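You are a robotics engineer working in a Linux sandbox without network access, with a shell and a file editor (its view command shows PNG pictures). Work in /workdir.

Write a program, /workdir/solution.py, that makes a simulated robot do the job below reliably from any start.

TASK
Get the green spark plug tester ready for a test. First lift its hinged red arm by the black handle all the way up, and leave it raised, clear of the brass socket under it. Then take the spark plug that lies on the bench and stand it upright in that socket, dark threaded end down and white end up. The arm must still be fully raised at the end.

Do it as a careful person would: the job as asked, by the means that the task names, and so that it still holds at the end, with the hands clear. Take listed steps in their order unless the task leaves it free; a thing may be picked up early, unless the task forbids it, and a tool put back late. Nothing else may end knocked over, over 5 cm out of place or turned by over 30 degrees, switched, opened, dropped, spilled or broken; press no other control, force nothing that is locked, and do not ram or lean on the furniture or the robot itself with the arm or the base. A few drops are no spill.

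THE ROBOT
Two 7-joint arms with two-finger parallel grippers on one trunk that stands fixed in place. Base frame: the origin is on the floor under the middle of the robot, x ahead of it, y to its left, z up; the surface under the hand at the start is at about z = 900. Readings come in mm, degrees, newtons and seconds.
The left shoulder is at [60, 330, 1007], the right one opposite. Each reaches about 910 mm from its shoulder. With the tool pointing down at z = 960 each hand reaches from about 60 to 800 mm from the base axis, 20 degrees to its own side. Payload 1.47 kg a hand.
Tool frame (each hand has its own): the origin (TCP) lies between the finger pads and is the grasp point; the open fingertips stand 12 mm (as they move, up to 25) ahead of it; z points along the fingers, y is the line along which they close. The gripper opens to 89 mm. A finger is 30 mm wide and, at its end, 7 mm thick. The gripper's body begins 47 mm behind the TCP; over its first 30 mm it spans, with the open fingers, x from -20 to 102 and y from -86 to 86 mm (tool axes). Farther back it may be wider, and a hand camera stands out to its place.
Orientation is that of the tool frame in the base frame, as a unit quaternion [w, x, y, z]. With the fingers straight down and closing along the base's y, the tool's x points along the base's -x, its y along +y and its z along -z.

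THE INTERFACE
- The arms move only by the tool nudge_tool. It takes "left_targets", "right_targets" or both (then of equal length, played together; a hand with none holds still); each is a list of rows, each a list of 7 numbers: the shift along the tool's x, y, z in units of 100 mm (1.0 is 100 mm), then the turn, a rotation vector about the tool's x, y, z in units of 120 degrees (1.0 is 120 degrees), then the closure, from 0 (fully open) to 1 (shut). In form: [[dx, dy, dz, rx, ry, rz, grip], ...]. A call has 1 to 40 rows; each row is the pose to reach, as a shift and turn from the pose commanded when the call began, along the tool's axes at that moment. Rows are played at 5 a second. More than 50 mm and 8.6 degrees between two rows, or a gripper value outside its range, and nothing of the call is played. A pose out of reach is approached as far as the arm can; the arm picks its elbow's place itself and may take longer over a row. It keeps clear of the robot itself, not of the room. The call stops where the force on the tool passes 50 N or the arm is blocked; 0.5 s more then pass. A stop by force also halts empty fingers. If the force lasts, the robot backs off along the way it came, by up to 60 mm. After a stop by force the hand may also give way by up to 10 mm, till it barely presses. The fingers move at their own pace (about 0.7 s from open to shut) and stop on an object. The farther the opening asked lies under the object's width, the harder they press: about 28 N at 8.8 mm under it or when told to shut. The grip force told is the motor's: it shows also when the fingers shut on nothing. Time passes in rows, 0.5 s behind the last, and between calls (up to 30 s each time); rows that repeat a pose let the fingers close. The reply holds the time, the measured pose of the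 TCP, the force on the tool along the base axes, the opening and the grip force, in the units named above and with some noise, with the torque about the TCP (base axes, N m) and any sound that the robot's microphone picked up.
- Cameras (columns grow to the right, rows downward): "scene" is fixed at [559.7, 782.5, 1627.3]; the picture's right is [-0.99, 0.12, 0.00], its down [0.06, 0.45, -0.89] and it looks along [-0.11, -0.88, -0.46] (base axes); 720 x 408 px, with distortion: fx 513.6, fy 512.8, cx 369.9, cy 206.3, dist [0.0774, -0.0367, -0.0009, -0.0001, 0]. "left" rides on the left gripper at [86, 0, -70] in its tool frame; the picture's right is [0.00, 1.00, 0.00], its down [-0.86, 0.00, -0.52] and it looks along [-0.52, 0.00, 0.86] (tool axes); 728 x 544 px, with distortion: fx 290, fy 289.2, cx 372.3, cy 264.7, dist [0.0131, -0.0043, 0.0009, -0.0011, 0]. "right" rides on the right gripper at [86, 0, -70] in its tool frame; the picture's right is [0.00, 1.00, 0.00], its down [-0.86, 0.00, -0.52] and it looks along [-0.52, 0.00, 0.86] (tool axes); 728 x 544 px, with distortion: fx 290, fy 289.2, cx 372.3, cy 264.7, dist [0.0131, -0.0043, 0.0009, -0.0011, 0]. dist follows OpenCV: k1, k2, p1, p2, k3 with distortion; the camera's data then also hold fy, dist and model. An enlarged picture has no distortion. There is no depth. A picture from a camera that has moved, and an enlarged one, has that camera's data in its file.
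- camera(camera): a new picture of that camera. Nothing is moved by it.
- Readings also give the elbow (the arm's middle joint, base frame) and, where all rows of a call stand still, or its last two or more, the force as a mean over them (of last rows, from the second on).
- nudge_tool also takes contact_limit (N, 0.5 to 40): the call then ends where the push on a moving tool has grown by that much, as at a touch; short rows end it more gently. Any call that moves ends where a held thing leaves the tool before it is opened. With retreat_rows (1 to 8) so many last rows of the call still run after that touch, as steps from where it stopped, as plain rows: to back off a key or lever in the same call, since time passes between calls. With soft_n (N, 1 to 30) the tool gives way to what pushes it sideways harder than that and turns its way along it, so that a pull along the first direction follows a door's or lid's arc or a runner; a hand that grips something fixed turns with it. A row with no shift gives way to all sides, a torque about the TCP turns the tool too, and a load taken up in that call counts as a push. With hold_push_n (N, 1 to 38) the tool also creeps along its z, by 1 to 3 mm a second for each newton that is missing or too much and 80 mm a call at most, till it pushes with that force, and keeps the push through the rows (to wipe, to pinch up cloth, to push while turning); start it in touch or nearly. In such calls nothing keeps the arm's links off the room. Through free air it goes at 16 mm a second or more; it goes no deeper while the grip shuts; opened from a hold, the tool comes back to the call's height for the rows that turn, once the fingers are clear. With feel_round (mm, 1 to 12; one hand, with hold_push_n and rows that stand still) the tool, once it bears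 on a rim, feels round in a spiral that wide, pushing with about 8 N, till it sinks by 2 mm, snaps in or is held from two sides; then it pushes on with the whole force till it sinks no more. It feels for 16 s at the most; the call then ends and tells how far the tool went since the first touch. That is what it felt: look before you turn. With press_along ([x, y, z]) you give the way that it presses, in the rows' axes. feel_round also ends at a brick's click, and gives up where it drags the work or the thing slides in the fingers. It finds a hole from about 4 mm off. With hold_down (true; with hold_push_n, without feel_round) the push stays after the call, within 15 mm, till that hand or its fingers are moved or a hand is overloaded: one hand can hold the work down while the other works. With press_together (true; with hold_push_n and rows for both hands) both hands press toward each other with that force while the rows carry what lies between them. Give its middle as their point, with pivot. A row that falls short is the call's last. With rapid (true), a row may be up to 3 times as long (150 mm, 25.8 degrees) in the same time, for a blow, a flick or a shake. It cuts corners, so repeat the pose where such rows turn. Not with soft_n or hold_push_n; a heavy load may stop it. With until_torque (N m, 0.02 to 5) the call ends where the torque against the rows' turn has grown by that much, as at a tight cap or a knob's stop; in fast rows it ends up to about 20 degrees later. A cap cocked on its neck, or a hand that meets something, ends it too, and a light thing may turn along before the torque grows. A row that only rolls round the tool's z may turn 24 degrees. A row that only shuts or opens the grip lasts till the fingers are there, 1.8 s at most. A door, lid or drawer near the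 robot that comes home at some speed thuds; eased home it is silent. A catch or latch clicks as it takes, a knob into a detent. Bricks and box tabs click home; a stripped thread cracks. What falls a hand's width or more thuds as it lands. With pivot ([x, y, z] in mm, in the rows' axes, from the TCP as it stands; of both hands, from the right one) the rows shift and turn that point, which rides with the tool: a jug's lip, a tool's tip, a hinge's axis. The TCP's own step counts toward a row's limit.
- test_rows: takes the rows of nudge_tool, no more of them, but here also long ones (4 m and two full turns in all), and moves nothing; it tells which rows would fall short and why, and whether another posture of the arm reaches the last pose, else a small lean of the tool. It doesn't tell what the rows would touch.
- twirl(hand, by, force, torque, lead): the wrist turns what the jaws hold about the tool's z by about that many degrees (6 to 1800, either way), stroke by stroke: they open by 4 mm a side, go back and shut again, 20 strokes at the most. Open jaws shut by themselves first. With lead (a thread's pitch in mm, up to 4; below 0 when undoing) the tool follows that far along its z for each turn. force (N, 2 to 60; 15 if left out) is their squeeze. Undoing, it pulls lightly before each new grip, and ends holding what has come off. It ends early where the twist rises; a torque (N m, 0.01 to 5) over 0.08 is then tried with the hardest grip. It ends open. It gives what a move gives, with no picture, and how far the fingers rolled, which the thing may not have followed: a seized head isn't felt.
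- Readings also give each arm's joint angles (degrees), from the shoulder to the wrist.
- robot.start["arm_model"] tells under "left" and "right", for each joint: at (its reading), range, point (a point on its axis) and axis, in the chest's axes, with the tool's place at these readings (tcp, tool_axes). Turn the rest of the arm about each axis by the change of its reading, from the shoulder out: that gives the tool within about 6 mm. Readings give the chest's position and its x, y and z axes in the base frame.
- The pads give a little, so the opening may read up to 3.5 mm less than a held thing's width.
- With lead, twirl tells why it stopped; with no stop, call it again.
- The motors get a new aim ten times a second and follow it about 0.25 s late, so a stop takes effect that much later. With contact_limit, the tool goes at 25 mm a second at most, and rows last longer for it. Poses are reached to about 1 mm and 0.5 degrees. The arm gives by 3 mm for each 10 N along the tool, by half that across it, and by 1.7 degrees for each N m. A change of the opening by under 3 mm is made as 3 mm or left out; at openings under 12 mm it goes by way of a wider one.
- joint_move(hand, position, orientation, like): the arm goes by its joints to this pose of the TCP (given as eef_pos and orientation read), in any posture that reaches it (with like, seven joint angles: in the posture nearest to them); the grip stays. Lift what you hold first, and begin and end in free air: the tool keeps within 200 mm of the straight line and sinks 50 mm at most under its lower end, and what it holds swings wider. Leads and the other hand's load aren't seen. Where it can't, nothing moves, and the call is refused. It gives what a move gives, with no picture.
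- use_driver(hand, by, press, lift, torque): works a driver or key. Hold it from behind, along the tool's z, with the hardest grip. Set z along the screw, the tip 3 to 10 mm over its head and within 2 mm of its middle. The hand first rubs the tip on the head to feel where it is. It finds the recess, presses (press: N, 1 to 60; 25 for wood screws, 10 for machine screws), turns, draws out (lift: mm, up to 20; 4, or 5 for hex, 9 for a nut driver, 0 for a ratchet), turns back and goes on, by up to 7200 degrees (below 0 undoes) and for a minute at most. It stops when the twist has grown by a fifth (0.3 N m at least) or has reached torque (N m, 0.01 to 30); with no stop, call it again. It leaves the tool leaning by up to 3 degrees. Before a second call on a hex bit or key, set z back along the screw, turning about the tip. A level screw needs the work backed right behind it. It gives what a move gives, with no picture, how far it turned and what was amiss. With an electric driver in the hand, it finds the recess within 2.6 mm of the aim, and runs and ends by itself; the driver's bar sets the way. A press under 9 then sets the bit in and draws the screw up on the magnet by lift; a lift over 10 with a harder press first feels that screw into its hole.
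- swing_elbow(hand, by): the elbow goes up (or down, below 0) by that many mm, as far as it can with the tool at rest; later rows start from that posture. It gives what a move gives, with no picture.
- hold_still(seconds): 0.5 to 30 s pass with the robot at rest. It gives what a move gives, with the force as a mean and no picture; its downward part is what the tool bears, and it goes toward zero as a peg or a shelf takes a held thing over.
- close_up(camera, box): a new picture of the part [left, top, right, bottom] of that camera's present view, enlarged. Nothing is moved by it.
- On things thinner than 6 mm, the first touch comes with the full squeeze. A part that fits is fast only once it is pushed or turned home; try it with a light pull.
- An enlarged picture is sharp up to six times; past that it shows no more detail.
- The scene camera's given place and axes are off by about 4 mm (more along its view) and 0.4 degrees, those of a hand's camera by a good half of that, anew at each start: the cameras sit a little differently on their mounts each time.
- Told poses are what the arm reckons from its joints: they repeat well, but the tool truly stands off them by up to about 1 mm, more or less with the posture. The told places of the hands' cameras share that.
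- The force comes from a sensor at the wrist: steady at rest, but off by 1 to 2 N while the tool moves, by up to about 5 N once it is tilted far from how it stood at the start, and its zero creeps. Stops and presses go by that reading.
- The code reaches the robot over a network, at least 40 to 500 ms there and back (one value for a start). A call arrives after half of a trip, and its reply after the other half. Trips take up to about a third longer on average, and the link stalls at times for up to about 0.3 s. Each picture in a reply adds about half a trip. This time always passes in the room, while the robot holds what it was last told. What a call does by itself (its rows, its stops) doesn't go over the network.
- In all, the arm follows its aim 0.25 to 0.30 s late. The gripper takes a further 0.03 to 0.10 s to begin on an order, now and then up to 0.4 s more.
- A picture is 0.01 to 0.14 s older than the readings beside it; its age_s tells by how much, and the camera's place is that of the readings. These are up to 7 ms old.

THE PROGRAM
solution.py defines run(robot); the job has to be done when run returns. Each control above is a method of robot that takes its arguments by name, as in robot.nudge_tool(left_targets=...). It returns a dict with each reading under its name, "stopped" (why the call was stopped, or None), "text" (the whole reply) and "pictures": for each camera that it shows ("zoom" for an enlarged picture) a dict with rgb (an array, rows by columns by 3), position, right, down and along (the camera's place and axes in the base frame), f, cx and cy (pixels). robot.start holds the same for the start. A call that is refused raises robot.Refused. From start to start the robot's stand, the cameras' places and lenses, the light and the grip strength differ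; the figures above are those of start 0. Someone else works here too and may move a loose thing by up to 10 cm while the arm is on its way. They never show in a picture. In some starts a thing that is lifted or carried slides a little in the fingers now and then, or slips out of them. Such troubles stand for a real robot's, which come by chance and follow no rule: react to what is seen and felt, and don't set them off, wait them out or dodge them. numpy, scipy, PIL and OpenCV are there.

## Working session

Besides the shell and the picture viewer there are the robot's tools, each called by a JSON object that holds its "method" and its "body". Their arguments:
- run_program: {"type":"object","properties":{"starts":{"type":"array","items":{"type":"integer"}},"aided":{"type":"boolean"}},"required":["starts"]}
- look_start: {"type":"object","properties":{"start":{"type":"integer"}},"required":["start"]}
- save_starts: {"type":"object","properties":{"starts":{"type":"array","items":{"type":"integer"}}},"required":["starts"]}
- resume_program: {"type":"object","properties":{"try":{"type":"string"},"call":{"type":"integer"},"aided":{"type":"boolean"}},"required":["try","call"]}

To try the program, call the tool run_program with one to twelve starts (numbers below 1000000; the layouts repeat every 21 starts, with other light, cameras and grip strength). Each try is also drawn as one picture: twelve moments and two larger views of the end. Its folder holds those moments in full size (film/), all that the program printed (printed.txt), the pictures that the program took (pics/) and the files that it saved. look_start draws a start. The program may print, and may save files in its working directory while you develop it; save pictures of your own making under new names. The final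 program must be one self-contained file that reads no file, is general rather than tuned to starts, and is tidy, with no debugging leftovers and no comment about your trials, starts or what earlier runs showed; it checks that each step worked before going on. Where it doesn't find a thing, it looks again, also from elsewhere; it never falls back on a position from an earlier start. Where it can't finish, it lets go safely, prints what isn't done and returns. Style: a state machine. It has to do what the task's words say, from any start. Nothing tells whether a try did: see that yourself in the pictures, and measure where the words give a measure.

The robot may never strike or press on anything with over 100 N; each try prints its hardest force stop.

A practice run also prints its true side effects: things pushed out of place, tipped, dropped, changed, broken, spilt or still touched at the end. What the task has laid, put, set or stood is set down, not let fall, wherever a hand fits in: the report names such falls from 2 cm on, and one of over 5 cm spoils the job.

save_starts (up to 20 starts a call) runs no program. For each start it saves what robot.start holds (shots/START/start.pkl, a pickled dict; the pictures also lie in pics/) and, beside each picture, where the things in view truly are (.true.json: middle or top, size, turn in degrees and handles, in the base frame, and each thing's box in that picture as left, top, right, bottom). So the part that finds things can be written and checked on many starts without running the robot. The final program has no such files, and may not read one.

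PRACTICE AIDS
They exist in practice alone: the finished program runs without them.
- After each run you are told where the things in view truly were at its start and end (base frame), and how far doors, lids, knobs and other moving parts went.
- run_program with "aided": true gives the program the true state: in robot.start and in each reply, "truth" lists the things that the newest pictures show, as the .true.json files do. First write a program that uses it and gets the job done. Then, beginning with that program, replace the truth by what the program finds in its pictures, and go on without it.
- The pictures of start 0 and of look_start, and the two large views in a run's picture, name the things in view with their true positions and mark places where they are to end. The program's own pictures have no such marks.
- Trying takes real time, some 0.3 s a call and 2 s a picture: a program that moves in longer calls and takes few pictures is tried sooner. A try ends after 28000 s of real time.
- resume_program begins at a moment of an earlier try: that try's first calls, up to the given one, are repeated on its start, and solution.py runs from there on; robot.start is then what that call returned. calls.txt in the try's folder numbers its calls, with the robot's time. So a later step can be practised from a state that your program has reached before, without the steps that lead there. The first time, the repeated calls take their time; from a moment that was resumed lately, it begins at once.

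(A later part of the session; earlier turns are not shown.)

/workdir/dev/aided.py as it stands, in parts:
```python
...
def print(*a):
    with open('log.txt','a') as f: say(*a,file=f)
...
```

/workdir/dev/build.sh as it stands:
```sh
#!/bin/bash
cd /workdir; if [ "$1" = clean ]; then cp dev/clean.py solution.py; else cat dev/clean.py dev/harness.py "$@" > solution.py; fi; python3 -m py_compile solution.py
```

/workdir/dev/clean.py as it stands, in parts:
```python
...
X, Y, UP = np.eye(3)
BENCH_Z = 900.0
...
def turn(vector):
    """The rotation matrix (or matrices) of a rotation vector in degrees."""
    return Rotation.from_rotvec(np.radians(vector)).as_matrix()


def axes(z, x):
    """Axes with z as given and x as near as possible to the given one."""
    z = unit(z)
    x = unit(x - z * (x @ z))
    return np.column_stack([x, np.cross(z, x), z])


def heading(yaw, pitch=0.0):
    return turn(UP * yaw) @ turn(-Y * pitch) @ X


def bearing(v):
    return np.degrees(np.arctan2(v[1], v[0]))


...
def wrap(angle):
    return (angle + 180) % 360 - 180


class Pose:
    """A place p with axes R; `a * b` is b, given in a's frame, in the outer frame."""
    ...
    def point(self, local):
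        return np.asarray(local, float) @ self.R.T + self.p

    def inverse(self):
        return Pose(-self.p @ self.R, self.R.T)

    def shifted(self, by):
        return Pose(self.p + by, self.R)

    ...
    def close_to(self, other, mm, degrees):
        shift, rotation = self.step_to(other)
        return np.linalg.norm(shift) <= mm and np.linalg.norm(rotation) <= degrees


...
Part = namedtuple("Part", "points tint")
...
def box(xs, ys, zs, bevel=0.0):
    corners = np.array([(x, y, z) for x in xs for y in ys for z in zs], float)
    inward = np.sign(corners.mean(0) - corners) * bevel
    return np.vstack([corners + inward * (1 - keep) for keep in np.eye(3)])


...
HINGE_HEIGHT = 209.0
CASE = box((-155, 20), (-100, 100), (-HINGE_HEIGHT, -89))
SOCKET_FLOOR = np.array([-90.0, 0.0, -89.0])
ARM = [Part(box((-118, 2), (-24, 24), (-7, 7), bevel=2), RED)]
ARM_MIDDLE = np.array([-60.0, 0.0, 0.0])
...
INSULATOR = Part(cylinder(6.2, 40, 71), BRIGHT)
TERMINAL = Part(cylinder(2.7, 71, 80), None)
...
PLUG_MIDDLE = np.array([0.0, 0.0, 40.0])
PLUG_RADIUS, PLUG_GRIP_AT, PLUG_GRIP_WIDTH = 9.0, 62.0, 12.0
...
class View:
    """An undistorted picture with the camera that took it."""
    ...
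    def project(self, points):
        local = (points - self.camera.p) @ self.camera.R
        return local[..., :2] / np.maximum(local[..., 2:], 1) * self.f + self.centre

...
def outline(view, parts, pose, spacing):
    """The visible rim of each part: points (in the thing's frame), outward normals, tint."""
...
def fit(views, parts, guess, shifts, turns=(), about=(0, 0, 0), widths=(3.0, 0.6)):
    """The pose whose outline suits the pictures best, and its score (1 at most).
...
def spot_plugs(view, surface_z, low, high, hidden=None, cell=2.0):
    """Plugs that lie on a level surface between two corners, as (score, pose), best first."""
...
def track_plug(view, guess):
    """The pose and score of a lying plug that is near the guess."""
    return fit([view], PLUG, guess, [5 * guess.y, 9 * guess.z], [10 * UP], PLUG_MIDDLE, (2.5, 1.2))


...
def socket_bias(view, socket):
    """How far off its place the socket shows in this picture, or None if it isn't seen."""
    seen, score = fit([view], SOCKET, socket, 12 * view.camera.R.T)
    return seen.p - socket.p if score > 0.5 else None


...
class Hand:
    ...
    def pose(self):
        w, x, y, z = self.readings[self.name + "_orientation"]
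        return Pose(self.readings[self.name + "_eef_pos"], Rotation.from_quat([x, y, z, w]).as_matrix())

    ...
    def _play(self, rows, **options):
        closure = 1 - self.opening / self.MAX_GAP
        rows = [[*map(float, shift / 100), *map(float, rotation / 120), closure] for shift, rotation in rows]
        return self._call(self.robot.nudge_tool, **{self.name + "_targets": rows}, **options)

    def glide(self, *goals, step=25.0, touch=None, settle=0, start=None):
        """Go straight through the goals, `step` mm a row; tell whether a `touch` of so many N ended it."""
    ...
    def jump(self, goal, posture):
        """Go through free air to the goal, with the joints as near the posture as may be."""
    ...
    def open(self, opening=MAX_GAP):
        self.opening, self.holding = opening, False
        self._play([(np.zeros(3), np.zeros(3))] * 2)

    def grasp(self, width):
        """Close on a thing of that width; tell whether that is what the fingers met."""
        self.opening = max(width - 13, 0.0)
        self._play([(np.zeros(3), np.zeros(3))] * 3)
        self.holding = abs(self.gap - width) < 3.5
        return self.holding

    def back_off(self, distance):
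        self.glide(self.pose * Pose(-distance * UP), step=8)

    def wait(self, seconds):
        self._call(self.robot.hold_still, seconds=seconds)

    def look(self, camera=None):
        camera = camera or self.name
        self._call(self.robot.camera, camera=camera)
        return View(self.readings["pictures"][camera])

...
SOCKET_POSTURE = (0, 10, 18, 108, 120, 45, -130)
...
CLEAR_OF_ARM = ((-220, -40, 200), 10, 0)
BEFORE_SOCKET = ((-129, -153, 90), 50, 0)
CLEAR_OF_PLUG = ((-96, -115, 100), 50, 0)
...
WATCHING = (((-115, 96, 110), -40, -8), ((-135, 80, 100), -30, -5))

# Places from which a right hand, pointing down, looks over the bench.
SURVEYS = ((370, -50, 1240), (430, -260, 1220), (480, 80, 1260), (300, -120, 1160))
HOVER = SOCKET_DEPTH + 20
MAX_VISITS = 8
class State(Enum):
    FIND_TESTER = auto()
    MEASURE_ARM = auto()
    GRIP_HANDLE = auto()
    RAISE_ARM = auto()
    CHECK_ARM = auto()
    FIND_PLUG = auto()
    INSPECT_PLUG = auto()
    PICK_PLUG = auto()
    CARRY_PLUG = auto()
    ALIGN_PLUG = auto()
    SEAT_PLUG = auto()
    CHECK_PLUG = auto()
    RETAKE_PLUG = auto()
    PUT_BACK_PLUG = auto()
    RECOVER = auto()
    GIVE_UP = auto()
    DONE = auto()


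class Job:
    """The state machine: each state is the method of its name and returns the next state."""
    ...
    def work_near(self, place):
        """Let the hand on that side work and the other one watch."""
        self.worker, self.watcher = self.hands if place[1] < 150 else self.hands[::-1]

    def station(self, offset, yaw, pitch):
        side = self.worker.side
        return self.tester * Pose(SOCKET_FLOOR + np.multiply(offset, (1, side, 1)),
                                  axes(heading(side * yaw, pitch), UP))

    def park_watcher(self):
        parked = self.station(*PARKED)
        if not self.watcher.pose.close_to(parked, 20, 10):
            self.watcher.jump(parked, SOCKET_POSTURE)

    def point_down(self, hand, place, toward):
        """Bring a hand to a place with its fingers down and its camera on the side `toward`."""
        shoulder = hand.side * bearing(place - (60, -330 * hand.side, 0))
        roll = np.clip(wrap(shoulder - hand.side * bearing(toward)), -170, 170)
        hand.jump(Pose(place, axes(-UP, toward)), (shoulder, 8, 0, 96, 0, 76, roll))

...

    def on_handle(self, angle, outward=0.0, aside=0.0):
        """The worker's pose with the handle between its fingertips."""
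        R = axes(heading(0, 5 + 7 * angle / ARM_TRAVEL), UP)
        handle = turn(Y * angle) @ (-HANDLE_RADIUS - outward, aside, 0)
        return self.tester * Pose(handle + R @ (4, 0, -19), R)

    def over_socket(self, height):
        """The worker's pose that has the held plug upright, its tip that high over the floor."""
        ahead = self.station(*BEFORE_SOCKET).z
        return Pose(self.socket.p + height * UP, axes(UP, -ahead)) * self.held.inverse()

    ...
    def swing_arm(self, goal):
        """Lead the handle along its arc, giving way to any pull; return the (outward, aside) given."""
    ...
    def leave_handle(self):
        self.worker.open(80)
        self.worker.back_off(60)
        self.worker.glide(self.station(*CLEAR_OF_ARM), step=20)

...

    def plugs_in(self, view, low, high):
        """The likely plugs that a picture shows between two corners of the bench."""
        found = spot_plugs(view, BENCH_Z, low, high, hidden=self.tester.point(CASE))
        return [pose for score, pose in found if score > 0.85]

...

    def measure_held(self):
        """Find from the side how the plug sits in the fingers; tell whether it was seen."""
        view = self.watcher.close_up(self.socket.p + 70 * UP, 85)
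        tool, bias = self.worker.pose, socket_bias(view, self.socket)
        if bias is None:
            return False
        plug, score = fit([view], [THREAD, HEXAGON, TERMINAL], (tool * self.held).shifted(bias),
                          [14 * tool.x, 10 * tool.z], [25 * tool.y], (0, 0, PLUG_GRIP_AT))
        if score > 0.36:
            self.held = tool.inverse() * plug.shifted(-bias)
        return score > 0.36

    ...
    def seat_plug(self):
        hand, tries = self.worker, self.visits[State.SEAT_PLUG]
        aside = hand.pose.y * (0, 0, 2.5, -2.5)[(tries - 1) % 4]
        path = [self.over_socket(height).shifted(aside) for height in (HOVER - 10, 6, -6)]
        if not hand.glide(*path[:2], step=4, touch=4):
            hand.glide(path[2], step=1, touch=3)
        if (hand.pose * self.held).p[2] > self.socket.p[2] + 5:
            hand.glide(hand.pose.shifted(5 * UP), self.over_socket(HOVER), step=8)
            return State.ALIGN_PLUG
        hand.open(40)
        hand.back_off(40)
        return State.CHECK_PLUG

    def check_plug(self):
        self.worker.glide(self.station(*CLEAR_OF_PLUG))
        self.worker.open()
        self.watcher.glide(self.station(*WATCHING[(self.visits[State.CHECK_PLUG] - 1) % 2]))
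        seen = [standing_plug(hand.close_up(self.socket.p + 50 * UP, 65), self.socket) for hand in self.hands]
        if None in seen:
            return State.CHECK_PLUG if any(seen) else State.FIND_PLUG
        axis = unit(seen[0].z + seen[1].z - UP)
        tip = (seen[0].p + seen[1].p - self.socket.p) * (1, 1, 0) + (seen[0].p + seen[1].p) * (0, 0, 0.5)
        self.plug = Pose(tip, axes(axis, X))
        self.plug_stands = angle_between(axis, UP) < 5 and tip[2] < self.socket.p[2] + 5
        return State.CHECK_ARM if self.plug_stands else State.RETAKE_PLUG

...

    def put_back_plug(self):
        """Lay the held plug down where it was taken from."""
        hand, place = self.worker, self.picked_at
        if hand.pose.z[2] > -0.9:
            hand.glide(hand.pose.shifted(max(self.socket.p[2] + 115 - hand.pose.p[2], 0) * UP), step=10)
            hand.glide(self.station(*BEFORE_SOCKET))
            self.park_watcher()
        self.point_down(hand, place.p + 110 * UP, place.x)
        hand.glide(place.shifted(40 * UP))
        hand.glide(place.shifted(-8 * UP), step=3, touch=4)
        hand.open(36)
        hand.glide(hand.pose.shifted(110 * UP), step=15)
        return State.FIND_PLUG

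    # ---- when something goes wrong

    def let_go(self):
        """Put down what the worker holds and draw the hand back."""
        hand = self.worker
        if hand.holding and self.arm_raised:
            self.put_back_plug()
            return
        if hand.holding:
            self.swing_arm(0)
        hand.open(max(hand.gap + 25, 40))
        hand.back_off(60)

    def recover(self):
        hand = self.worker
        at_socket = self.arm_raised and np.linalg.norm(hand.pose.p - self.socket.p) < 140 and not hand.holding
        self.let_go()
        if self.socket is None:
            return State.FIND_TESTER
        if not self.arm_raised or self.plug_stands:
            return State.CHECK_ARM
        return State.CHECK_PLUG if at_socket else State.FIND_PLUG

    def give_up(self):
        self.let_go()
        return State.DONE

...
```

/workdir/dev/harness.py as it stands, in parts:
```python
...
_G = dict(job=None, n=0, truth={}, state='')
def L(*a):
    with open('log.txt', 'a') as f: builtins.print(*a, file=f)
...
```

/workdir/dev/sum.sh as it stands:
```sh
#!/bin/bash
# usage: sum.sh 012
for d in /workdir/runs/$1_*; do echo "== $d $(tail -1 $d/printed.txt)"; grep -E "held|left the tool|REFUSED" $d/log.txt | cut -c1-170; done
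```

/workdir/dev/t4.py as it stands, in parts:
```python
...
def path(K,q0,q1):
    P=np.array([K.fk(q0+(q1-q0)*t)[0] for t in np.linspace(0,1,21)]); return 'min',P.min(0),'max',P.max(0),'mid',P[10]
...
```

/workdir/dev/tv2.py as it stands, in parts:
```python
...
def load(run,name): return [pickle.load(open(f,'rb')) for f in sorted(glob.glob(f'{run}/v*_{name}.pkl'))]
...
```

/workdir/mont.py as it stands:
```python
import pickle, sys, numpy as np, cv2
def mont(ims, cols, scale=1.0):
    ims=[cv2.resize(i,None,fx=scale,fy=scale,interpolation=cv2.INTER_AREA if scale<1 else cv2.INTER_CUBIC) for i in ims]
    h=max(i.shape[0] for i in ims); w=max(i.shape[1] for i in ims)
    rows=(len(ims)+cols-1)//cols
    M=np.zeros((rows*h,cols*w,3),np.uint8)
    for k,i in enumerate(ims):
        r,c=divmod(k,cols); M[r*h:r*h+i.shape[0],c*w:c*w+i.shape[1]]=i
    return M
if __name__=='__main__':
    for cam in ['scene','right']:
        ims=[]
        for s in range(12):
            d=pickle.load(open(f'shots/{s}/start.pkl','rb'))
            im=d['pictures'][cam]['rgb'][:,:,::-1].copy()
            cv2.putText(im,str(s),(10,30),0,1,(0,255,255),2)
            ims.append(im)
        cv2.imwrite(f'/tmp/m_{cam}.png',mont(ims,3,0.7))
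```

```bash
cd /workdir && for s in 12 16 19; do echo "=== $s"; awk '/^CARRY_PLUG/{c++} c>=1' runs/012_start$s/log.txt | cut -c1-215 | head -$([ $s = 19 ] && echo 6 || echo 24); done; echo === 6; awk '/^CARRY_PLUG/{c++} c>=1' runs/012_start6/log.txt | grep -v "fit\|pic" | cut -c1-200 | head -24; dev/sum.sh 012 | grep held | cut -c1-50
```

```text
=== 12
CARRY_PLUG
  78.2   rows r [396.7, 59.5, 1036.0] F [-0.3, -0.1, -0.6] gap 12.0 [41, 7, 9, 97, -1, 76, -40]  plug [397.0, 39.0, 1019.0] 0.0 90 arm 95.0 
  81.6   jump r [635.1, -136.3, 1109.6] F [0.6, -0.8, 0.0] gap 0.0 [17, 1, -12, 124, 116, 56, -132]  plug [676.0, -134.0, 909.0] -114.0 94 arm 95.0 stopped (right hand): the held thing left the tool; the commanded p
RECOVER
  83.3   rows r [634.9, -135.9, 1110.1] F [0.2, -0.1, 0.5] gap 40.0 [16, 1, -12, 124, 116, 56, -132]  plug [675.0, -134.0, 909.0] -122.0 90 arm 95.0 
  85.8   rows r [598.5, -183.6, 1111.4] F [0.0, 0.0, 0.2] gap 40.0 [13, -6, -15, 132, 110, 60, -131]  plug [675.0, -134.0, 909.0] -122.0 90 arm 95.0 
FIND_PLUG
  89.0   jump r [370.1, -49.9, 1240.6] F [-0.1, -0.1, 0.0] gap 40.0 [32, -2, 10, 73, 0, 109, -138]  plug [675.0, -134.0, 909.0] -122.0 90 arm 95.0 
         pic v08 right  plug [675.0, -134.0, 909.0] -122.0 90 arm 95.0
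      spot 1.15 [ 674.6 -134.7  909. ] -30 | 0.82 [ 688.6 -144.5  909. ] 150 | 0.63 [582.  219.4 909. ] 176
INSPECT_PLUG
  95.5   jump r [640.1, -114.8, 1038.8] F [0.1, -0.3, 0.4] gap 40.0 [22, 31, -3, 63, 2, 86, 49]  plug [675.0, -134.0, 909.0] -122.0 90 arm 95.0 
         pic v09 right  plug [675.0, -134.0, 909.0] -122.0 90 arm 95.0
      spot 1.06 [ 677.1 -128.4  909. ] -37 | 0.67 [ 702.9 -146.1  909. ] 153 | 0.61 [ 677.8 -129.1  909. ] 158
PICK_PLUG
  98.1   rows r [640.0, -114.5, 1038.9] F [0.0, 0.0, 0.3] gap 36.0 [22, 31, -3, 63, 2, 86, 49]  plug [675.0, -134.0, 909.0] -122.0 90 arm 95.0 
 100.2   rows r [679.4, -129.5, 985.7] F [-4.1, -1.4, 1.8] gap 29.1 [20, 35, -4, 65, 3, 77, 51]  plug [675.0, -134.0, 909.0] -122.0 90 arm 95.0 stopped in row 4 (right hand): the force on the tool passed its limit a
RECOVER
 106.2   rows r [673.6, -138.2, 982.8] F [-23.2, -14.4, 0.0] gap 50.0 [20, 34, -4, 69, 3, 75, 50]  plug [675.0, -134.0, 909.0] -122.0 90 arm 95.0 
 108.6   rows r [676.1, -131.7, 1045.1] F [-0.1, -0.3, -0.1] gap 54.5 [20, 38, -4, 50, 3, 90, 51]  plug [675.0, -134.0, 909.0] -122.0 90 arm 95.0 
RECOVER
 110.3   rows r [676.0, -131.6, 1045.8] F [0.0, -0.3, 0.3] gap 79.2 [20, 38, -4, 50, 3, 90, 51]  plug [675.0, -134.0, 909.0] -122.0 90 arm 95.0 
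 112.5   rows r [673.4, -132.4, 1091.4] F [0.2, -0.3, 0.3] gap 79.2 [18, 49, -3, 23, 3, 106, 52]  plug [675.0, -134.0, 909.0] -122.0 90 arm 95.0 
RECOVER
=== 16
CARRY_PLUG
  82.9   rows r [401.3, 8.5, 1000.8] F [0.1, 0.2, 0.2] gap 0.0 [41, 1, 4, 110, 0, 69, -45]  plug [394.0, 3.0, 909.0] -2.0 90 arm 95.0 stopped in row 5 (right hand): the held thing left the tool; the commanded pose i
RECOVER
  84.5   rows r [401.3, 8.4, 1000.5] F [-0.2, 0.3, 0.0] gap 39.9 [41, 1, 4, 110, 0, 69, -45]  plug [394.0, 3.0, 909.0] -2.0 90 arm 95.0 
  87.0   rows r [401.3, 9.2, 1061.0] F [-0.1, 0.1, -0.2] gap 39.9 [40, 0, 4, 101, 0, 79, -45]  plug [394.0, 3.0, 909.0] -2.0 90 arm 95.0 
FIND_PLUG
  89.8   jump r [369.9, -49.7, 1240.6] F [-0.1, 0.2, -0.2] gap 39.9 [38, -2, 4, 73, 0, 109, -138]  plug [394.0, 3.0, 909.0] -2.0 90 arm 95.0 
         pic v08 right  plug [394.0, 3.0, 909.0] -2.0 90 arm 95.0
      spot 1.28 [395.7   3.8 909. ] 88 | 0.73 [398.4  35.6 909. ] -95 | 0.65 [490.1 486.1 909. ] -152
INSPECT_PLUG
  94.4   jump r [393.9, -36.1, 1038.6] F [0.0, 0.0, 0.2] gap 39.9 [34, -7, 7, 112, 1, 74, -47]  plug [394.0, 3.0, 909.0] -2.0 90 arm 95.0 
         pic v09 right  plug [394.0, 3.0, 909.0] -2.0 90 arm 95.0
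      spot 1.19 [394.5   0.  909. ] 88 | 0.70 [395.   13.1 909. ] -92 | 0.60 [398.7  20.5 909. ] -102
PICK_PLUG
  96.8   rows r [394.2, -36.2, 1039.0] F [0.1, 0.0, 0.2] gap 36.0 [34, -7, 7, 112, 1, 74, -47]  plug [394.0, 3.0, 909.0] -2.0 90 arm 95.0 
  98.5   rows r [394.6, 22.7, 964.2] F [0.1, 0.2, 0.2] gap 36.0 [36, 4, 10, 113, -1, 64, -41]  plug [405.0, -57.0, 909.0] -1.0 90 arm 95.0 
         pic v10 right  plug [405.0, -57.0, 909.0] -1.0 90 arm 95.0
      fit 4 0.17 [394.4 -50.8 909. ] d [  1.3 -10.8   0. ] turn [2. 0. 0.]
INSPECT_PLUG
 100.4   jump r [393.0, -40.1, 1039.3] F [-0.7, -0.3, -0.3] gap 36.0 [41, -8, 0, 113, 0, 74, -46]  plug [405.0, -57.0, 909.0] -1.0 90 arm 95.0 
         pic v11 right  plug [405.0, -57.0, 909.0] -1.0 90 arm 95.0
      spot 1.09 [405.6 -61.6 909. ] 89 | 0.77 [406.6 -46.5 909. ] -94 | 0.54 [408.1 -29.2 909. ] -98
INSPECT_PLUG
 103.0   jump r [404.4, -102.5, 1039.1] F [-0.3, 0.1, 0.0] gap 36.0 [38, -13, -4, 119, -1, 74, -54]  plug [405.0, -57.0, 909.0] -1.0 90 arm 95.0 
=== 19
CARRY_PLUG
  78.1   rows r [399.5, 8.9, 1014.7] F [0.1, -0.1, 0.0] gap 0.0 [41, 0, 4, 109, 0, 71, -46]  plug [394.0, 4.0, 909.0] -5.0 90 arm 94.9 stopped in row 5 (right hand): the held thing left the tool; the commanded pose 
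RECOVER
  79.9   rows r [399.4, 8.9, 1014.8] F [0.0, 0.0, -0.1] gap 40.0 [41, 0, 4, 109, 0, 71, -46]  plug [394.0, 4.0, 909.0] -5.0 90 arm 94.9 
  82.3   rows r [399.2, 9.2, 1074.9] F [-0.3, 0.0, -0.2] gap 40.0 [41, 0, 5, 99, 0, 81, -46]  plug [394.0, 4.0, 909.0] -5.0 90 arm 94.9 
FIND_PLUG
=== 6
CARRY_PLUG
  72.2   rows r [350.5, 62.0, 1036.1] F [-0.1, 0.2, -0.7] gap 12.0 [49, 2, 4, 103, 0, 75, -37]  plug [351.0, 39.0, 1019.0] 0.0 90 arm 94.9 
  75.7   jump r [595.0, -154.2, 1110.9] F [-0.1, -0.1, -0.2] gap 11.5 [5, -8, -1, 134, 120, 56, -136]  plug [606.0, -141.0, 1088.0] 26.0 1 arm 94.9 
  79.2   rows l [608.6, 96.4, 1130.5] F [0.2, 0.2, 0.3] gap 88.8 [-17, -9, 35, 125, 130, 31, -132]  plug [606.0, -140.0, 1088.0] 26.0 1 arm 94.9 
  82.1   rows r [711.5, -12.3, 1139.0] F [-0.1, -0.3, -0.5] gap 11.5 [10, 18, 12, 98, 126, 36, -136]  plug [722.0, 1.0, 1117.0] 31.0 2 arm 94.9 
ALIGN_PLUG
      held [-60.6   0.   20. ] tilt -1.8 socket [ 722.7    0.4 1021.2]
SEAT_PLUG
  85.8   rows r [711.3, -13.5, 1098.0] F [0.0, -0.1, 0.7] gap 11.5 [10, 20, 11, 100, 128, 38, -140]  plug [722.0, -1.0, 1075.0] 31.0 0 arm 94.9 stopped in row 13 (right hand): the force on the tool ch
  87.7   rows r [710.8, -13.1, 1138.3] F [-0.1, -0.2, -0.2] gap 11.5 [11, 17, 11, 98, 123, 34, -133]  plug [721.0, -1.0, 1115.0] 31.0 1 arm 94.9 
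ALIGN_PLUG
      held [-60.1  -0.   19.8] tilt -1.6 socket [ 722.7    0.4 1021.2]
SEAT_PLUG
  91.2   rows r [711.3, -13.6, 1100.0] F [0.5, 0.1, 1.0] gap 11.5 [10, 20, 11, 100, 128, 38, -140]  plug [722.0, -1.0, 1075.0] 34.0 0 arm 94.9 stopped in row 12 (right hand): the force on the tool cha
  93.1   rows r [711.4, -13.3, 1136.6] F [-0.2, -0.4, -0.4] gap 11.5 [11, 18, 11, 98, 124, 35, -134]  plug [722.0, -1.0, 1111.0] 34.0 0 arm 94.9 
ALIGN_PLUG
      held [-62.1  -0.   19.8] tilt -1.7 socket [ 722.7    0.4 1021.2]
SEAT_PLUG
  96.5   rows r [713.1, -15.0, 1100.2] F [0.7, 0.0, 1.0] gap 11.5 [11, 20, 10, 100, 127, 38, -139]  plug [724.0, -2.0, 1075.0] 34.0 0 arm 94.9 stopped in row 12 (right hand): the force on the tool cha
  98.4   rows r [711.3, -13.4, 1139.6] F [-0.3, -0.4, -0.2] gap 11.5 [11, 17, 11, 98, 123, 35, -133]  plug [721.0, -1.0, 1115.0] 34.0 0 arm 94.9 
ALIGN_PLUG
      held [-62.4  -0.   19.9] tilt -1.7 socket [ 722.7    0.4 1021.2]
SEAT_PLUG
 102.1   rows r [709.0, -11.9, 1089.7] F [-0.4, -0.3, -0.2] gap 11.5 [11, 20, 10, 101, 129, 39, -141]  plug [719.0, 1.0, 1064.0] 34.0 0 arm 94.9 
      held [-61.6  -0.   17.3] tilt -0.9 socket [ 
      held [-60.7   0.   14.6] tilt 0.6 socket [ 7
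      held [-61.7   0.   17.9] tilt 0.1 socket [ 7
      held [-60.8   0.   19.3] tilt 0.4 socket [ 7
      held [-62.6   0.   15.9] tilt -2.5 socket [ 
      held [-58.5   0.   14.6] tilt -0.6 socket [ 
      held [-60.8  -0.   16.8] tilt -0.4 socket [ 
      held [-59.6   0.   16.1] tilt -0.2 socket [ 
      held [-61.5   0.   18.4] tilt 0.1 socket [ 7
      held [-66.2  -0.   20.7] tilt -5.4 socket [ 
      held [-60.6   0.   20. ] tilt -1.8 socket [ 
      held [-60.1  -0.   19.8] tilt -1.6 socket [ 
      held [-62.1  -0.   19.8] tilt -1.7 socket [ 
      held [-62.4  -0.   19.9] tilt -1.7 socket [ 
```

```bash
cd /workdir && cat > dev/tv6.py <<'E'
import sys,pickle,glob
sys.path.insert(0,'/workdir/dev'); sys.path.insert(0,'/workdir')
from clean import *
from mont import mont
np.set_printoptions(precision=1,suppress=True,linewidth=200)
def draw(v,parts,pose,im=None):
    if im is None: im=np.clip(np.exp(v.colour)-8,0,255).astype(np.uint8)[:,:,::-1].copy()
    for pts,n,t in outline(v,parts,pose,2.5):
        for u in v.project(pose.point(pts)): cv2.circle(im,tuple(np.round(u*16).astype(int)),8,(0,255,255),-1,cv2.LINE_AA,4)
    return im
if __name__=='__main__':
  ims=[]
  for f in sorted(glob.glob('runs/01[12]*/v*_carry_plug.pkl')):
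    r=pickle.load(open(f,'rb')); v=View(r['pic']); tool=Pose(*r['pose']['right']); S=np.array(r['truth']['plug tester socket']['top'])
    b=socket_bias(v,Pose(S)); held=Pose((-62,0,17),axes(X,-UP)); out=f'{f[9:16]} socket {b@tool.y:5.2f} true plug {(r["truth"]["spark plug"]["centre"]-tool.p)@tool.y:5.2f}'
    for parts,w in (([INSULATOR,TERMINAL],(3,.6)),([INSULATOR],(3,1.5)),([Part(INSULATOR.points,None),TERMINAL],(3,.6))):
        P,sc=fit([v],parts,tool*held,[8*tool.x,7*tool.y,8*tool.z],widths=w); out+=f' | {(P.p-tool.p)@tool.y:5.2f} {sc:.2f} err {(b-(P.p-tool.p))@tool.y:5.2f}'
        if len(out)<80: ims.append(cv2.resize(draw(v,parts,P)[220:440,320:430],None,fx=2.2,fy=2.2,interpolation=cv2.INTER_CUBIC))
    print(out)
  cv2.imwrite('/tmp/a.png',mont(ims[:12],6))
E
python3 dev/tv6.py
```

```text
start4/ socket -2.20 true plug  0.10 | -1.61 0.50 err -0.59 | -1.58 0.69 err -0.62 | -1.44 0.45 err -0.76
start1/ socket  2.15 true plug -0.33 |  2.83 0.48 err -0.68 |  2.95 0.76 err -0.80 | -7.59 0.36 err  9.74
start13 socket -1.60 true plug  0.21 | -1.65 0.41 err  0.05 | -0.92 0.78 err -0.68 | -0.93 0.42 err -0.67
start14 socket  0.57 true plug -0.79 |  0.90 0.50 err -0.33 |  0.64 0.79 err -0.07 | -1.29 0.37 err  1.86
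start15 socket -2.01 true plug  0.17 | -1.28 0.37 err -0.73 | -1.10 0.59 err -0.91 | -1.05 0.37 err -0.96
start16 socket  0.90 true plug -0.99 |  0.84 0.49 err  0.07 |  0.61 0.77 err  0.29 |  0.81 0.42 err  0.10
start17 socket  4.08 true plug -0.59 |  3.09 0.47 err  0.98 |  3.18 0.76 err  0.90 | -5.68 0.31 err  9.76
start18 socket -1.02 true plug -0.22 | -1.57 0.35 err  0.56 | -0.85 0.73 err -0.17 | -2.78 0.36 err  1.76
start19 socket -0.62 true plug -0.67 | -0.17 0.50 err -0.45 |  0.01 0.81 err -0.63 |  0.20 0.44 err -0.82
start20 socket -3.13 true plug -0.40 | -3.62 0.44 err  0.49 | -3.60 0.70 err  0.47 | -3.42 0.42 err  0.29
start5/ socket -1.12 true plug  0.58 |  0.45 0.45 err -1.57 |  0.10 0.77 err -1.22 |  0.37 0.42 err -1.49
start6/ socket  1.03 true plug -0.74 | -0.71 0.40 err  1.74 |  0.40 0.72 err  0.63 |  1.21 0.40 err -0.18
```

View /tmp/a.png

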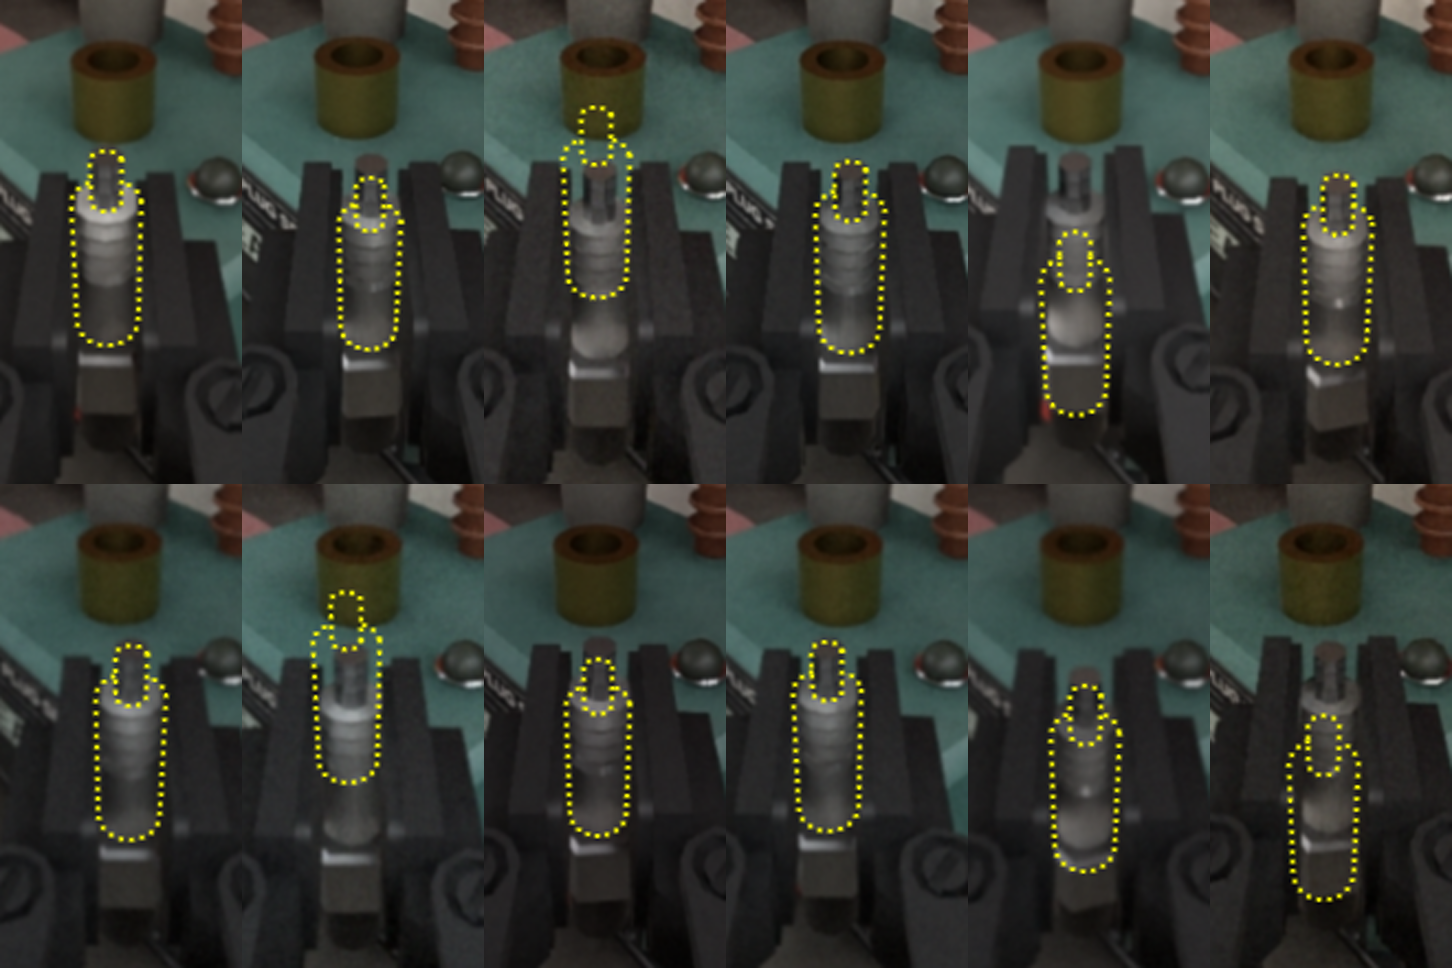

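```bash
cd /workdir && cat > dev/probe.py <<'E'

def run(robot):
    _G.update(n=0, truth={}, seq=[])
    job = _G['job'] = Job(robot); job.tester = Pose((860, 0, 1109)); job.park_watcher(); h = job.worker
    for op, z, psis in ((36, 927, (0, 30, 60, 90, 120, 150, 180)), (89, 916, (0, 20, 40))):
        h.open(op); out = []
        for psi in psis:
            R = axes(-UP, heading(180 - psi))
            job.point_down(h, np.array([560, -10, 1000.]), heading(180 - psi))
            h.glide(Pose((560 if psi > 40 else 610, -10, z), R))
            try: h.glide(Pose((705, -10, z), R), step=4, touch=4)
            except Blocked: pass
            out.append((psi, round(705 - h.pose.p[0])))
            h.glide(Pose((560, -10, z + 10), R), Pose((560, -10, 1000), R))
        print(op, out)
    for pitch in (-65, -55, -45, -35):
        R = axes(heading(10, pitch), UP)
        try:
            h.jump(Pose((600, -10, 980), R), SOCKET_POSTURE)
            h.glide(Pose((600, -10, 940), R)); h.glide(Pose((600, -10, 900), R), step=3, touch=4); z = h.pose.p[2]
            h.glide(Pose((600, -10, z + 3), R))
            h.glide(Pose((705, -10, z + 3), R), step=4, touch=4)
            print(pitch, 'z', z, 'd', round(705 - h.pose.p[0]), h.readings['right_joint angles'])
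            h.glide(Pose((600, -10, 980), R))
        except Blocked: print(pitch, 'blocked', h.pose.p)
E
dev/build.sh dev/probe.py
```

```text
(no output)
```

{"method": "run_program", "body": {"starts": [1], "aided": true}}

```text
start 1: the program ran to its end; ended at 151 s after 66 calls; force stops 0; side effects: plug tester lead was not taken as far as it goes; picture: runs/013_start1/film.png
truly, at the start (base frame, mm): plug lead arm middle [792.0, 0.0, 1108.0], turned to -0.0 degrees (shut 0.0, open 95.0); spark plug middle [400.0, 40.0, 909.0], turned 0.0 degrees; plug tester socket top [770.0, 0.0, 1020.0], turned -90.0 degrees
truly, at the end (base frame, mm): plug lead arm middle [792.0, 0.0, 1108.0], turned to -0.0 degrees (shut 0.0, open 95.0); spark plug middle [400.0, 40.0, 909.0], turned 0.0 degrees; plug tester socket top [770.0, 0.0, 1020.0], turned -90.0 degrees; spark test button middle [697.0, -70.0, 945.0], slid to -0.0 (shut 0.0, open 5.0); plug blast button middle [697.0, 70.0, 945.0], slid to -0.0 (shut 0.0, open 5.0); tail bulb middle [600.0, -200.0, 925.0], turned 0.0 degrees; bolt middle [566.0, -241.0, 906.0], turned -16.0 degrees; amber bulb middle [600.0, -310.0, 925.0], turned 0.0 degrees; bulb tester dial middle [706.0, -310.0, 955.0], turned to 0.0 degrees (shut 0.0, open 120.0); steel parts tray middle [600.0, 320.0, 910.0], turned -90.0 degrees; bolt middle [587.0, -379.0, 906.0], turned -40.0 degrees; red bench rag middle [822.0, 313.0, 901.0], its own corners [[729.0, 224.0, 901.0], [906.0, 219.0, 902.0], [913.0, 396.0, 901.0], [736.0, 402.0, 901.0]], 100% lying open; bulb test button middle [707.0, -410.0, 945.0], slid to -0.0 (shut 0.0, open 5.0); tank sealer tin middle [873.0, 316.0, 1500.0], turned -83.0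 degrees; carburettor middle [583.0, 581.0, 941.0], turned -91.0 degrees; gearwheel middle [459.0, 556.0, 914.0], turned 107.0 degrees
truly, parts that move: plug lead arm turns from 0 (shut) to 95 (open) degrees: -0 at the start, -0 to -0 on the way, -0 at the end; plug blast button slides from 0 (shut) to 5 (open) mm: -0 at the start, -0 to -0 on the way, -0 at the end; spark test button slides from 0 (shut) to 5 (open) mm: -0 at the start, -0 to 0.7 on the way, -0 at the end; bulb tester dial turns from 0 (shut) to 120 (open) degrees: 0 at the start, 0 to 0 on the way, 0 at the end; bulb test button slides from 0 (shut) to 5 (open) mm: -0 at the start, -0 to -0 on the way, -0 at the end
36 [(0, 50), (30, 50), (60, 57), (90, 63), (120, 58), (150, 94), (180, 103)]
89 [(0, 50), (20, 52), (40, 55)]
-65 blocked [635.1 -10.6 921.2]
-55 z 918.9 d 23 [25.6, 66.9, 40.8, 27.3, 122.6, -62.8, -142.3]
-45 z 919.4 d 23 [31.1, 45.0, 12.0, 67.7, 129.3, -35.8, -119.8]
-35 z 919.5 d 22 [69.2, 42.3, -36.8, 99.6, 82.9, -8.2, -45.8]
```

```bash
cd /workdir && python3 - <<'E'
s=open('dev/clean.py').read()
def rep(a,b,n=1):
    global s
    assert s.count(a)>=1,a
    s=s.replace(a,b) if n==0 else s.replace(a,b,n)
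def between(a,b,new):
    global s
    i=s.index(a); j=s.index(b,i); s=s[:i]+new+s[j:]
rep('''CASE = box((-155, 20), (-100, 100), (-HINGE_HEIGHT, -89))
SOCKET_FLOOR = np.array([-90.0, 0.0, -89.0])
''','''CASE_FRONT, CASE_TOP = -155.0, -89.0
CASE = box((CASE_FRONT, 20), (-100, 100), (-HINGE_HEIGHT, CASE_TOP))
SOCKET_FLOOR = np.array([-90.0, 0.0, CASE_TOP])
''')
rep('''    def back_off(self, distance):
        self.glide(self.pose * Pose(-distance * UP), step=8)
''','''    def back_off(self, distance):
        """Draw the fingers straight back, as far as the arm can."""
        self._play([(-k * distance * UP, np.zeros(3)) for k in np.linspace(0, 1, int(distance / 8) + 1)[1:]])

    def set_down(self, depth):
        """Lower what is held till it touches, and let go of it."""
        self.glide(self.pose.shifted(-depth * UP), step=3, touch=4)
        self.open(min(self.gap + 35, self.MAX_GAP))
        self.back_off(90)
''')
between('    def wait(self, seconds):','    def look(self','')
rep('''BEFORE_SOCKET = ((-129''','''OVER_OPEN_BENCH = ((-260, -30, 80), 50, 0)
BEFORE_SOCKET = ((-129''')
between('# Places from which a right hand','HOVER =','''# From where a right hand looks for things: its place, and the yaw and lean of `reach_down`.
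SURVEYS = (((370, -50, 1240), 180, 0), ((590, -40, 1170), 0, 50), ((430, -260, 1220), 180, 0),
           ((480, 80, 1240), 180, 0), ((330, -60, 1150), 90, 0))

# The room that a hand with its fingers down takes: round them, and toward its camera.
HAND_RADIUS, CAMERA_REACH = 63.0, 103.0
FETCH_LEAN = 42.0
''')
rep('    PICK_PLUG = auto()\n','    FETCH_PLUG = auto()\n    PICK_PLUG = auto()\n')
between('    def point_down(self','    def on_handle','''    def reach_down(self, place, yaw, lean=0.0):
        """Bring the worker to a place, fingers down but for a lean toward `yaw`, its camera's side."""
        hand = self.worker
        shoulder = hand.side * bearing(place - (60, -330 * hand.side, 0))
        roll = np.clip(wrap(shoulder - hand.side * yaw), -170, 170)
        hand.jump(Pose(place, leaning(yaw, lean)), (shoulder, 8, 0, 96, 0, 76 - lean, roll))

    def survey(self, number):
        place, yaw, lean = SURVEYS[number % len(SURVEYS)]
        self.reach_down(np.multiply(place, (1, self.worker.side, 1)), yaw * self.worker.side, lean)
        return self.worker.look()

''')
rep('''def bearing(v):''','''def leaning(yaw, lean=0.0):
    """A tool's axes with z down and x along `yaw`, then leant so that z points ahead too."""
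    return axes(heading(yaw, lean - 90), heading(yaw, lean))


def bearing(v):''')
between('    def plugs_in(self','    def measure_held','''    def plugs_in(self, view, low=(180, -560), high=(950, 560)):
        """The likely plugs that a picture shows on the bench or on the tester, best first."""
        case = self.tester.point(CASE)
        found = spot_plugs(view, BENCH_Z, low, high, hidden=case)
        found += spot_plugs(view, case[:, 2].max(), case.min(0), case.max(0))
        return [pose for score, pose in sorted(found, key=lambda item: -item[0]) if score > 0.88]

    def look_at_plug(self):
        """Find the plug anew from where the worker is; tell whether it lies as it was thought to."""
        middle = self.plug.point(PLUG_MIDDLE)
        plugs = self.plugs_in(self.worker.look(), middle - 160, middle + 160)
        if not plugs:
            self.false_plugs.append(self.plug)
        expected, self.plug = self.plug, plugs[0] if plugs else None
        return bool(plugs) and self.plug.close_to(expected, 25, 20)

    def way_to_plug(self):
        """The next state for the plug as last seen: it must lie well clear of the tester to be picked."""
        if self.plug is None:
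            return State.FIND_PLUG
        plug = self.tester.inverse() * self.plug
        nearest = plug.point((0, 0, PLUG_GRIP_AT))[0] + max(HAND_RADIUS, CAMERA_REACH * plug.z[0])
        return State.INSPECT_PLUG if nearest < CASE_FRONT - 20 else State.FETCH_PLUG

    def find_plug(self):
        self.park_watcher()
        for number in range(len(SURVEYS)):
            for plug in self.plugs_in(self.survey(number)):
                if not any(plug.close_to(other, 15, 30) for other in self.false_plugs):
                    self.plug = plug
                    self.work_near(plug.p)
                    self.park_watcher()
                    return self.way_to_plug()
        self.false_plugs.clear()
        return State.CHECK_PLUG if self.picked_at else State.FIND_PLUG

    def inspect_plug(self):
        self.reach_down(self.plug.p + 130 * UP, bearing(self.plug.z))
        return State.PICK_PLUG if self.look_at_plug() else self.way_to_plug()

    def fetch_plug(self):
        """Take a plug that lies too near something, with the hand leaning, and lay it on the open bench."""
        hand, yaw = self.worker, bearing(self.tester.x)
        R = leaning(yaw, FETCH_LEAN)
        self.reach_down(self.plug.point(PLUG_MIDDLE) - 120 * R[:, 2] + 40 * UP, yaw, FETCH_LEAN)
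        hand.open()
        if not self.look_at_plug():
            return State.FETCH_PLUG if self.plug else State.FIND_PLUG
        place = self.tester.inverse().point(self.plug.point(PLUG_MIDDLE))
        if place[2] < CASE_TOP and abs(place[1]) < 150:
            place[0] = min(place[0], CASE_FRONT - 27)
        grip = Pose(self.tester.point(place) + 10 * UP, R)
        hand.glide(grip * Pose(-90 * UP))
        if not hand.glide(grip.shifted(6 * UP), step=5, touch=4):
            hand.glide(grip.shifted(-6 * UP), step=1.5, touch=3)
        hand.glide(hand.pose.shifted(7 * UP))
        if not hand.grasp():
            hand.open()
            hand.back_off(90)
            return State.FIND_PLUG
        raised = hand.pose * Pose(-90 * UP)
        spot = self.station(*OVER_OPEN_BENCH).p
        hand.glide(raised, Pose((*spot[:2], raised.p[2]), R), Pose((*spot[:2], BENCH_Z + 55), R), step=15)
        hand.set_down(45)
        return State.FIND_PLUG

    def pick_plug(self):
        hand = self.worker
        grip = Pose(self.plug.point((0, 0, PLUG_GRIP_AT)), leaning(bearing(self.plug.z)))
        hand.open(36)
        hand.glide(grip.shifted(125 * UP))
        if not hand.glide(grip.shifted(24 * UP), step=5, touch=5):
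            hand.glide(grip.shifted(6 * UP), step=2, touch=4)
        reach = hand.pose.p[2] + 1.5 - grip.p[2]
        hand.glide(grip.shifted(reach * UP))
        plug, score = track_plug(hand.look(), self.plug)
        unmoved = score > 0.4 and plug.close_to(self.plug, 8, 7)
        if unmoved and reach < 22 and hand.grasp(PLUG_GRIP_WIDTH):
            self.picked_at = hand.pose
            self.held = Pose((-PLUG_GRIP_AT, 0, reach), axes(X, -UP))
            return State.CARRY_PLUG
        hand.open(36)
        hand.back_off(max(120 - reach, 8))
        return State.FETCH_PLUG if unmoved and reach >= 22 else State.INSPECT_PLUG

    def carry_plug(self):
        """Turn the plug upright over the open bench and bring it over the socket."""
        hand = self.worker
        hand.glide(hand.pose.shifted(100 * UP), step=20)
        while hand.wrist_roll > 20:
            hand.glide(hand.pose * Pose(R=turn(-60 * hand.side * UP)))
        hand.jump(self.station(*OVER_OPEN_BENCH), SOCKET_POSTURE)
        self.watcher.glide(self.station(*WATCHING[0]))
        hand.glide(self.station(*BEFORE_SOCKET))
        self.sight_socket()
        hover = self.over_socket(HOVER)
        hand.glide(hover * Pose(-80 * UP), hover, step=20)
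        return State.ALIGN_PLUG

    def sight_socket(self):
        """Correct the socket's place across the fingers by sighting it past the held plug."""
        tool, view = self.worker.pose, self.worker.look()
        plug, score = fit([view], [INSULATOR], tool * self.held, [8 * tool.x, 7 * tool.y, 8 * tool.z],
                          widths=(3, 1.5))
        bias = socket_bias(view, self.socket)
        if bias is not None and score > 0.4:
            self.socket = self.socket.shifted((bias - (plug.p - tool.p)) @ tool.y * tool.y)

''')
rep('''    def grasp(self, width):
        """Close on a thing of that width; tell whether that is what the fingers met."""
        self.opening = max(width - 13, 0.0)
        self._play([(np.zeros(3), np.zeros(3))] * 3)
        self.holding = abs(self.gap - width) < 3.5
''','''    def grasp(self, width=None):
        """Close the fingers; tell whether they met something, and of that width if one is given."""
        self.opening = max(width - 13, 0.0) if width else 0.0
        self._play([(np.zeros(3), np.zeros(3))] * 3)
        self.holding = abs(self.gap - width) < 3.5 if width else self.gap > 3
''')
rep("(0, 0, 2.5, -2.5)[(tries - 1) % 4]","(0, 1.5, -1.5, 0, 3, -3)[(tries - 1) % 6]")
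rep('''        self.worker.glide(self.station(*CLEAR_OF_PLUG))
''','''        if self.worker.pose.z[2] < -0.5:
            self.worker.jump(self.station(*BEFORE_SOCKET), SOCKET_POSTURE)
        self.worker.glide(self.station(*CLEAR_OF_PLUG))
''')
between('    def put_back_plug(self','def run(robot)','''    def put_back_plug(self):
        """Lay the held plug down where it was taken from."""
        hand, place = self.worker, self.picked_at
        if hand.pose.z[2] > -0.5:
            hand.glide(hand.pose.shifted(max(self.socket.p[2] + 115 - hand.pose.p[2], 0) * UP), step=10)
            hand.glide(self.station(*BEFORE_SOCKET), self.station(*OVER_OPEN_BENCH))
            self.park_watcher()
        self.reach_down(place.p + 110 * UP, bearing(place.x))
        hand.glide(place.shifted(40 * UP))
        hand.set_down(50)
        return State.FIND_PLUG

    # ---- when something goes wrong

    def let_go(self):
        """Put down what the worker holds and draw the hand back."""
        hand = self.worker
        if not hand.holding:
            hand.back_off(60)
        elif not self.arm_raised:
            self.swing_arm(0)
            self.leave_handle()
        elif self.picked_at and self.visits[State.RECOVER] < MAX_VISITS // 2:
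            self.put_back_plug()
        else:
            hand.set_down(hand.pose.p[2] - BENCH_Z - 10)

    def recover(self):
        hand = self.worker
        at_socket = self.arm_raised and np.linalg.norm(hand.pose.p - self.socket.p) < 140 and not hand.holding
        self.let_go()
        if self.socket is None:
            return State.FIND_TESTER
        if not self.arm_raised or self.plug_stands:
            return State.CHECK_ARM
        return State.CHECK_PLUG if at_socket and hand.pose.z[2] > -0.5 else State.FIND_PLUG

    def give_up(self):
        self.let_go()
        return State.DONE


''')
open('dev/clean.py','w').write(s)
E
cat > dev/stress.py <<'E'

# Practice only: lay the plug at hard places, then let the program go on by itself.
PLACES = None
def hook(job):
    rng = np.random.default_rng(int(abs(job.robot.start['right_eef_pos'][1]) * 10) + SEED)
    todo = [list(p) for p in PLACES]
    carry0 = job.carry_plug
    def carry():
        if not todo: return carry0()
        dx, dy, yaw = todo.pop(0); h = job.worker; L('STRESS', dx, dy, yaw); _G['seq'].append(f'[{dx},{dy},{yaw}]')
        job.visits.clear()
        mid = job.tester.point((CASE_FRONT + dx, dy, 0)); mid[2] = 0
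        h.glide(h.pose.shifted(100 * UP), step=20)
        z = job.picked_at.p[2]
        job.reach_down(np.array([*(mid + 22 * heading(yaw))[:2], z + 140]), yaw)
        h.glide(h.pose.shifted(-140 * UP), step=5, touch=4)
        h.open(36); h.back_off(60)
        return State.FIND_PLUG
    job.carry_plug = carry
SEED = 0
PLACES = [(-70, 10, 85), (-40, -30, 170), (-75, 50, 30), (-60, -120, -130), (-70, 0, -60), (-300, 230, -135), (-350, -200, -160), (-200, 0, -90)]
E
dev/build.sh dev/stress.py
```

```text
(no output)
```

{"method": "run_program", "body": {"starts": [4], "aided": true}}

```text
start 4: the program ran to its end; ended at 628 s after 263 calls; force stops 0; side effects: none; picture: runs/014_start4/film.png
truly, at the start (base frame, mm): plug lead arm middle [792.0, 0.0, 1108.0], turned to -0.0 degrees (shut 0.0, open 95.0); spark plug middle [400.0, 40.0, 909.0], turned 0.0 degrees; plug tester socket top [770.0, 0.0, 1020.0], turned -90.0 degrees
truly, at the end (base frame, mm): plug lead arm middle [865.0, 0.0, 1177.0], turned to 95.0 degrees (shut 0.0, open 95.0); spark plug middle [770.0, 1.0, 1060.0], turned 21.0 degrees; plug tester socket top [770.0, 0.0, 1020.0], turned -90.0 degrees; spark test button middle [697.0, -70.0, 945.0], slid to -0.0 (shut 0.0, open 5.0); tail bulb middle [600.0, -200.0, 925.0], turned 0.0 degrees; plug blast button middle [697.0, 70.0, 945.0], slid to -0.0 (shut 0.0, open 5.0); bulb tester dial middle [706.0, -310.0, 955.0], turned to 0.0 degrees (shut 0.0, open 120.0); bolt middle [566.0, -241.0, 906.0], turned -16.0 degrees; amber bulb middle [600.0, -310.0, 925.0], turned 0.0 degrees; bulb test button middle [707.0, -410.0, 945.0], slid to -0.0 (shut 0.0, open 5.0); bolt middle [587.0, -379.0, 906.0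], turned -40.0 degrees; spanner middle [1023.0, -150.0, 1207.0], turned 180.0 degrees; steel parts tray middle [600.0, 320.0, 910.0], turned -90.0 degrees; spanner middle [1023.0, -293.0, 1207.0], turned 180.0 degrees; tank sealer tin middle [873.0, 316.0, 1500.0], turned -83.0 degrees; carburettor middle [583.0, 581.0, 941.0], turned -91.0 degrees
truly, parts that move: plug lead arm turns from 0 (shut) to 95 (open) degrees: -0 at the start, -0 to 95 on the way, 95 at the end; plug blast button slides from 0 (shut) to 5 (open) mm: -0 at the start, -0 to -0 on the way, -0 at the end; spark test button slides from 0 (shut) to 5 (open) mm: -0 at the start, -0 to -0 on the way, -0 at the end; bulb tester dial turns from 0 (shut) to 120 (open) degrees: 0 at the start, 0 to 0 on the way, 0 at the end; bulb test button slides from 0 (shut) to 5 (open) mm: -0 at the start, -0 to -0 on the way, -0 at the end; ultrasonic bath timer knob turns from 0 (shut) to 270 (open) degrees: -0 at the start, -0 to -0 on the way, 0 at the end
CARRY_PLUG: blocked 
CARRY_PLUG: blocked 
CARRY_PLUG: blocked 
CARRY_PLUG: blocked 
FIND_PLUG: blocked 
FIND_PLUG: blocked 
FIND_PLUG: blocked 
FIND_PLUG: blocked 
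FIND_PLUG: blocked 
FETCH_PLUG: blocked 
Done: the arm is fully raised and the spark plug stands in the socket.
find_tester measure_arm grip_handle raise_arm check_arm find inspect pick [-70,10,85] recover put_back find inspect pick [-40,-30,170] recover put_back find inspect pick [-75,50,30] recover put_back find inspect pick [-60,-120,-130] find fetch find inspect pick [-70,0,-60] recover put_back find inspect pick [-300,230,-135] find inspect pick [-350,-200,-160] find recover find recover find recover find recover find recover find fetch recover find inspect pick [-200,0,-90] find inspect pick carry align seat check check_arm 628
```

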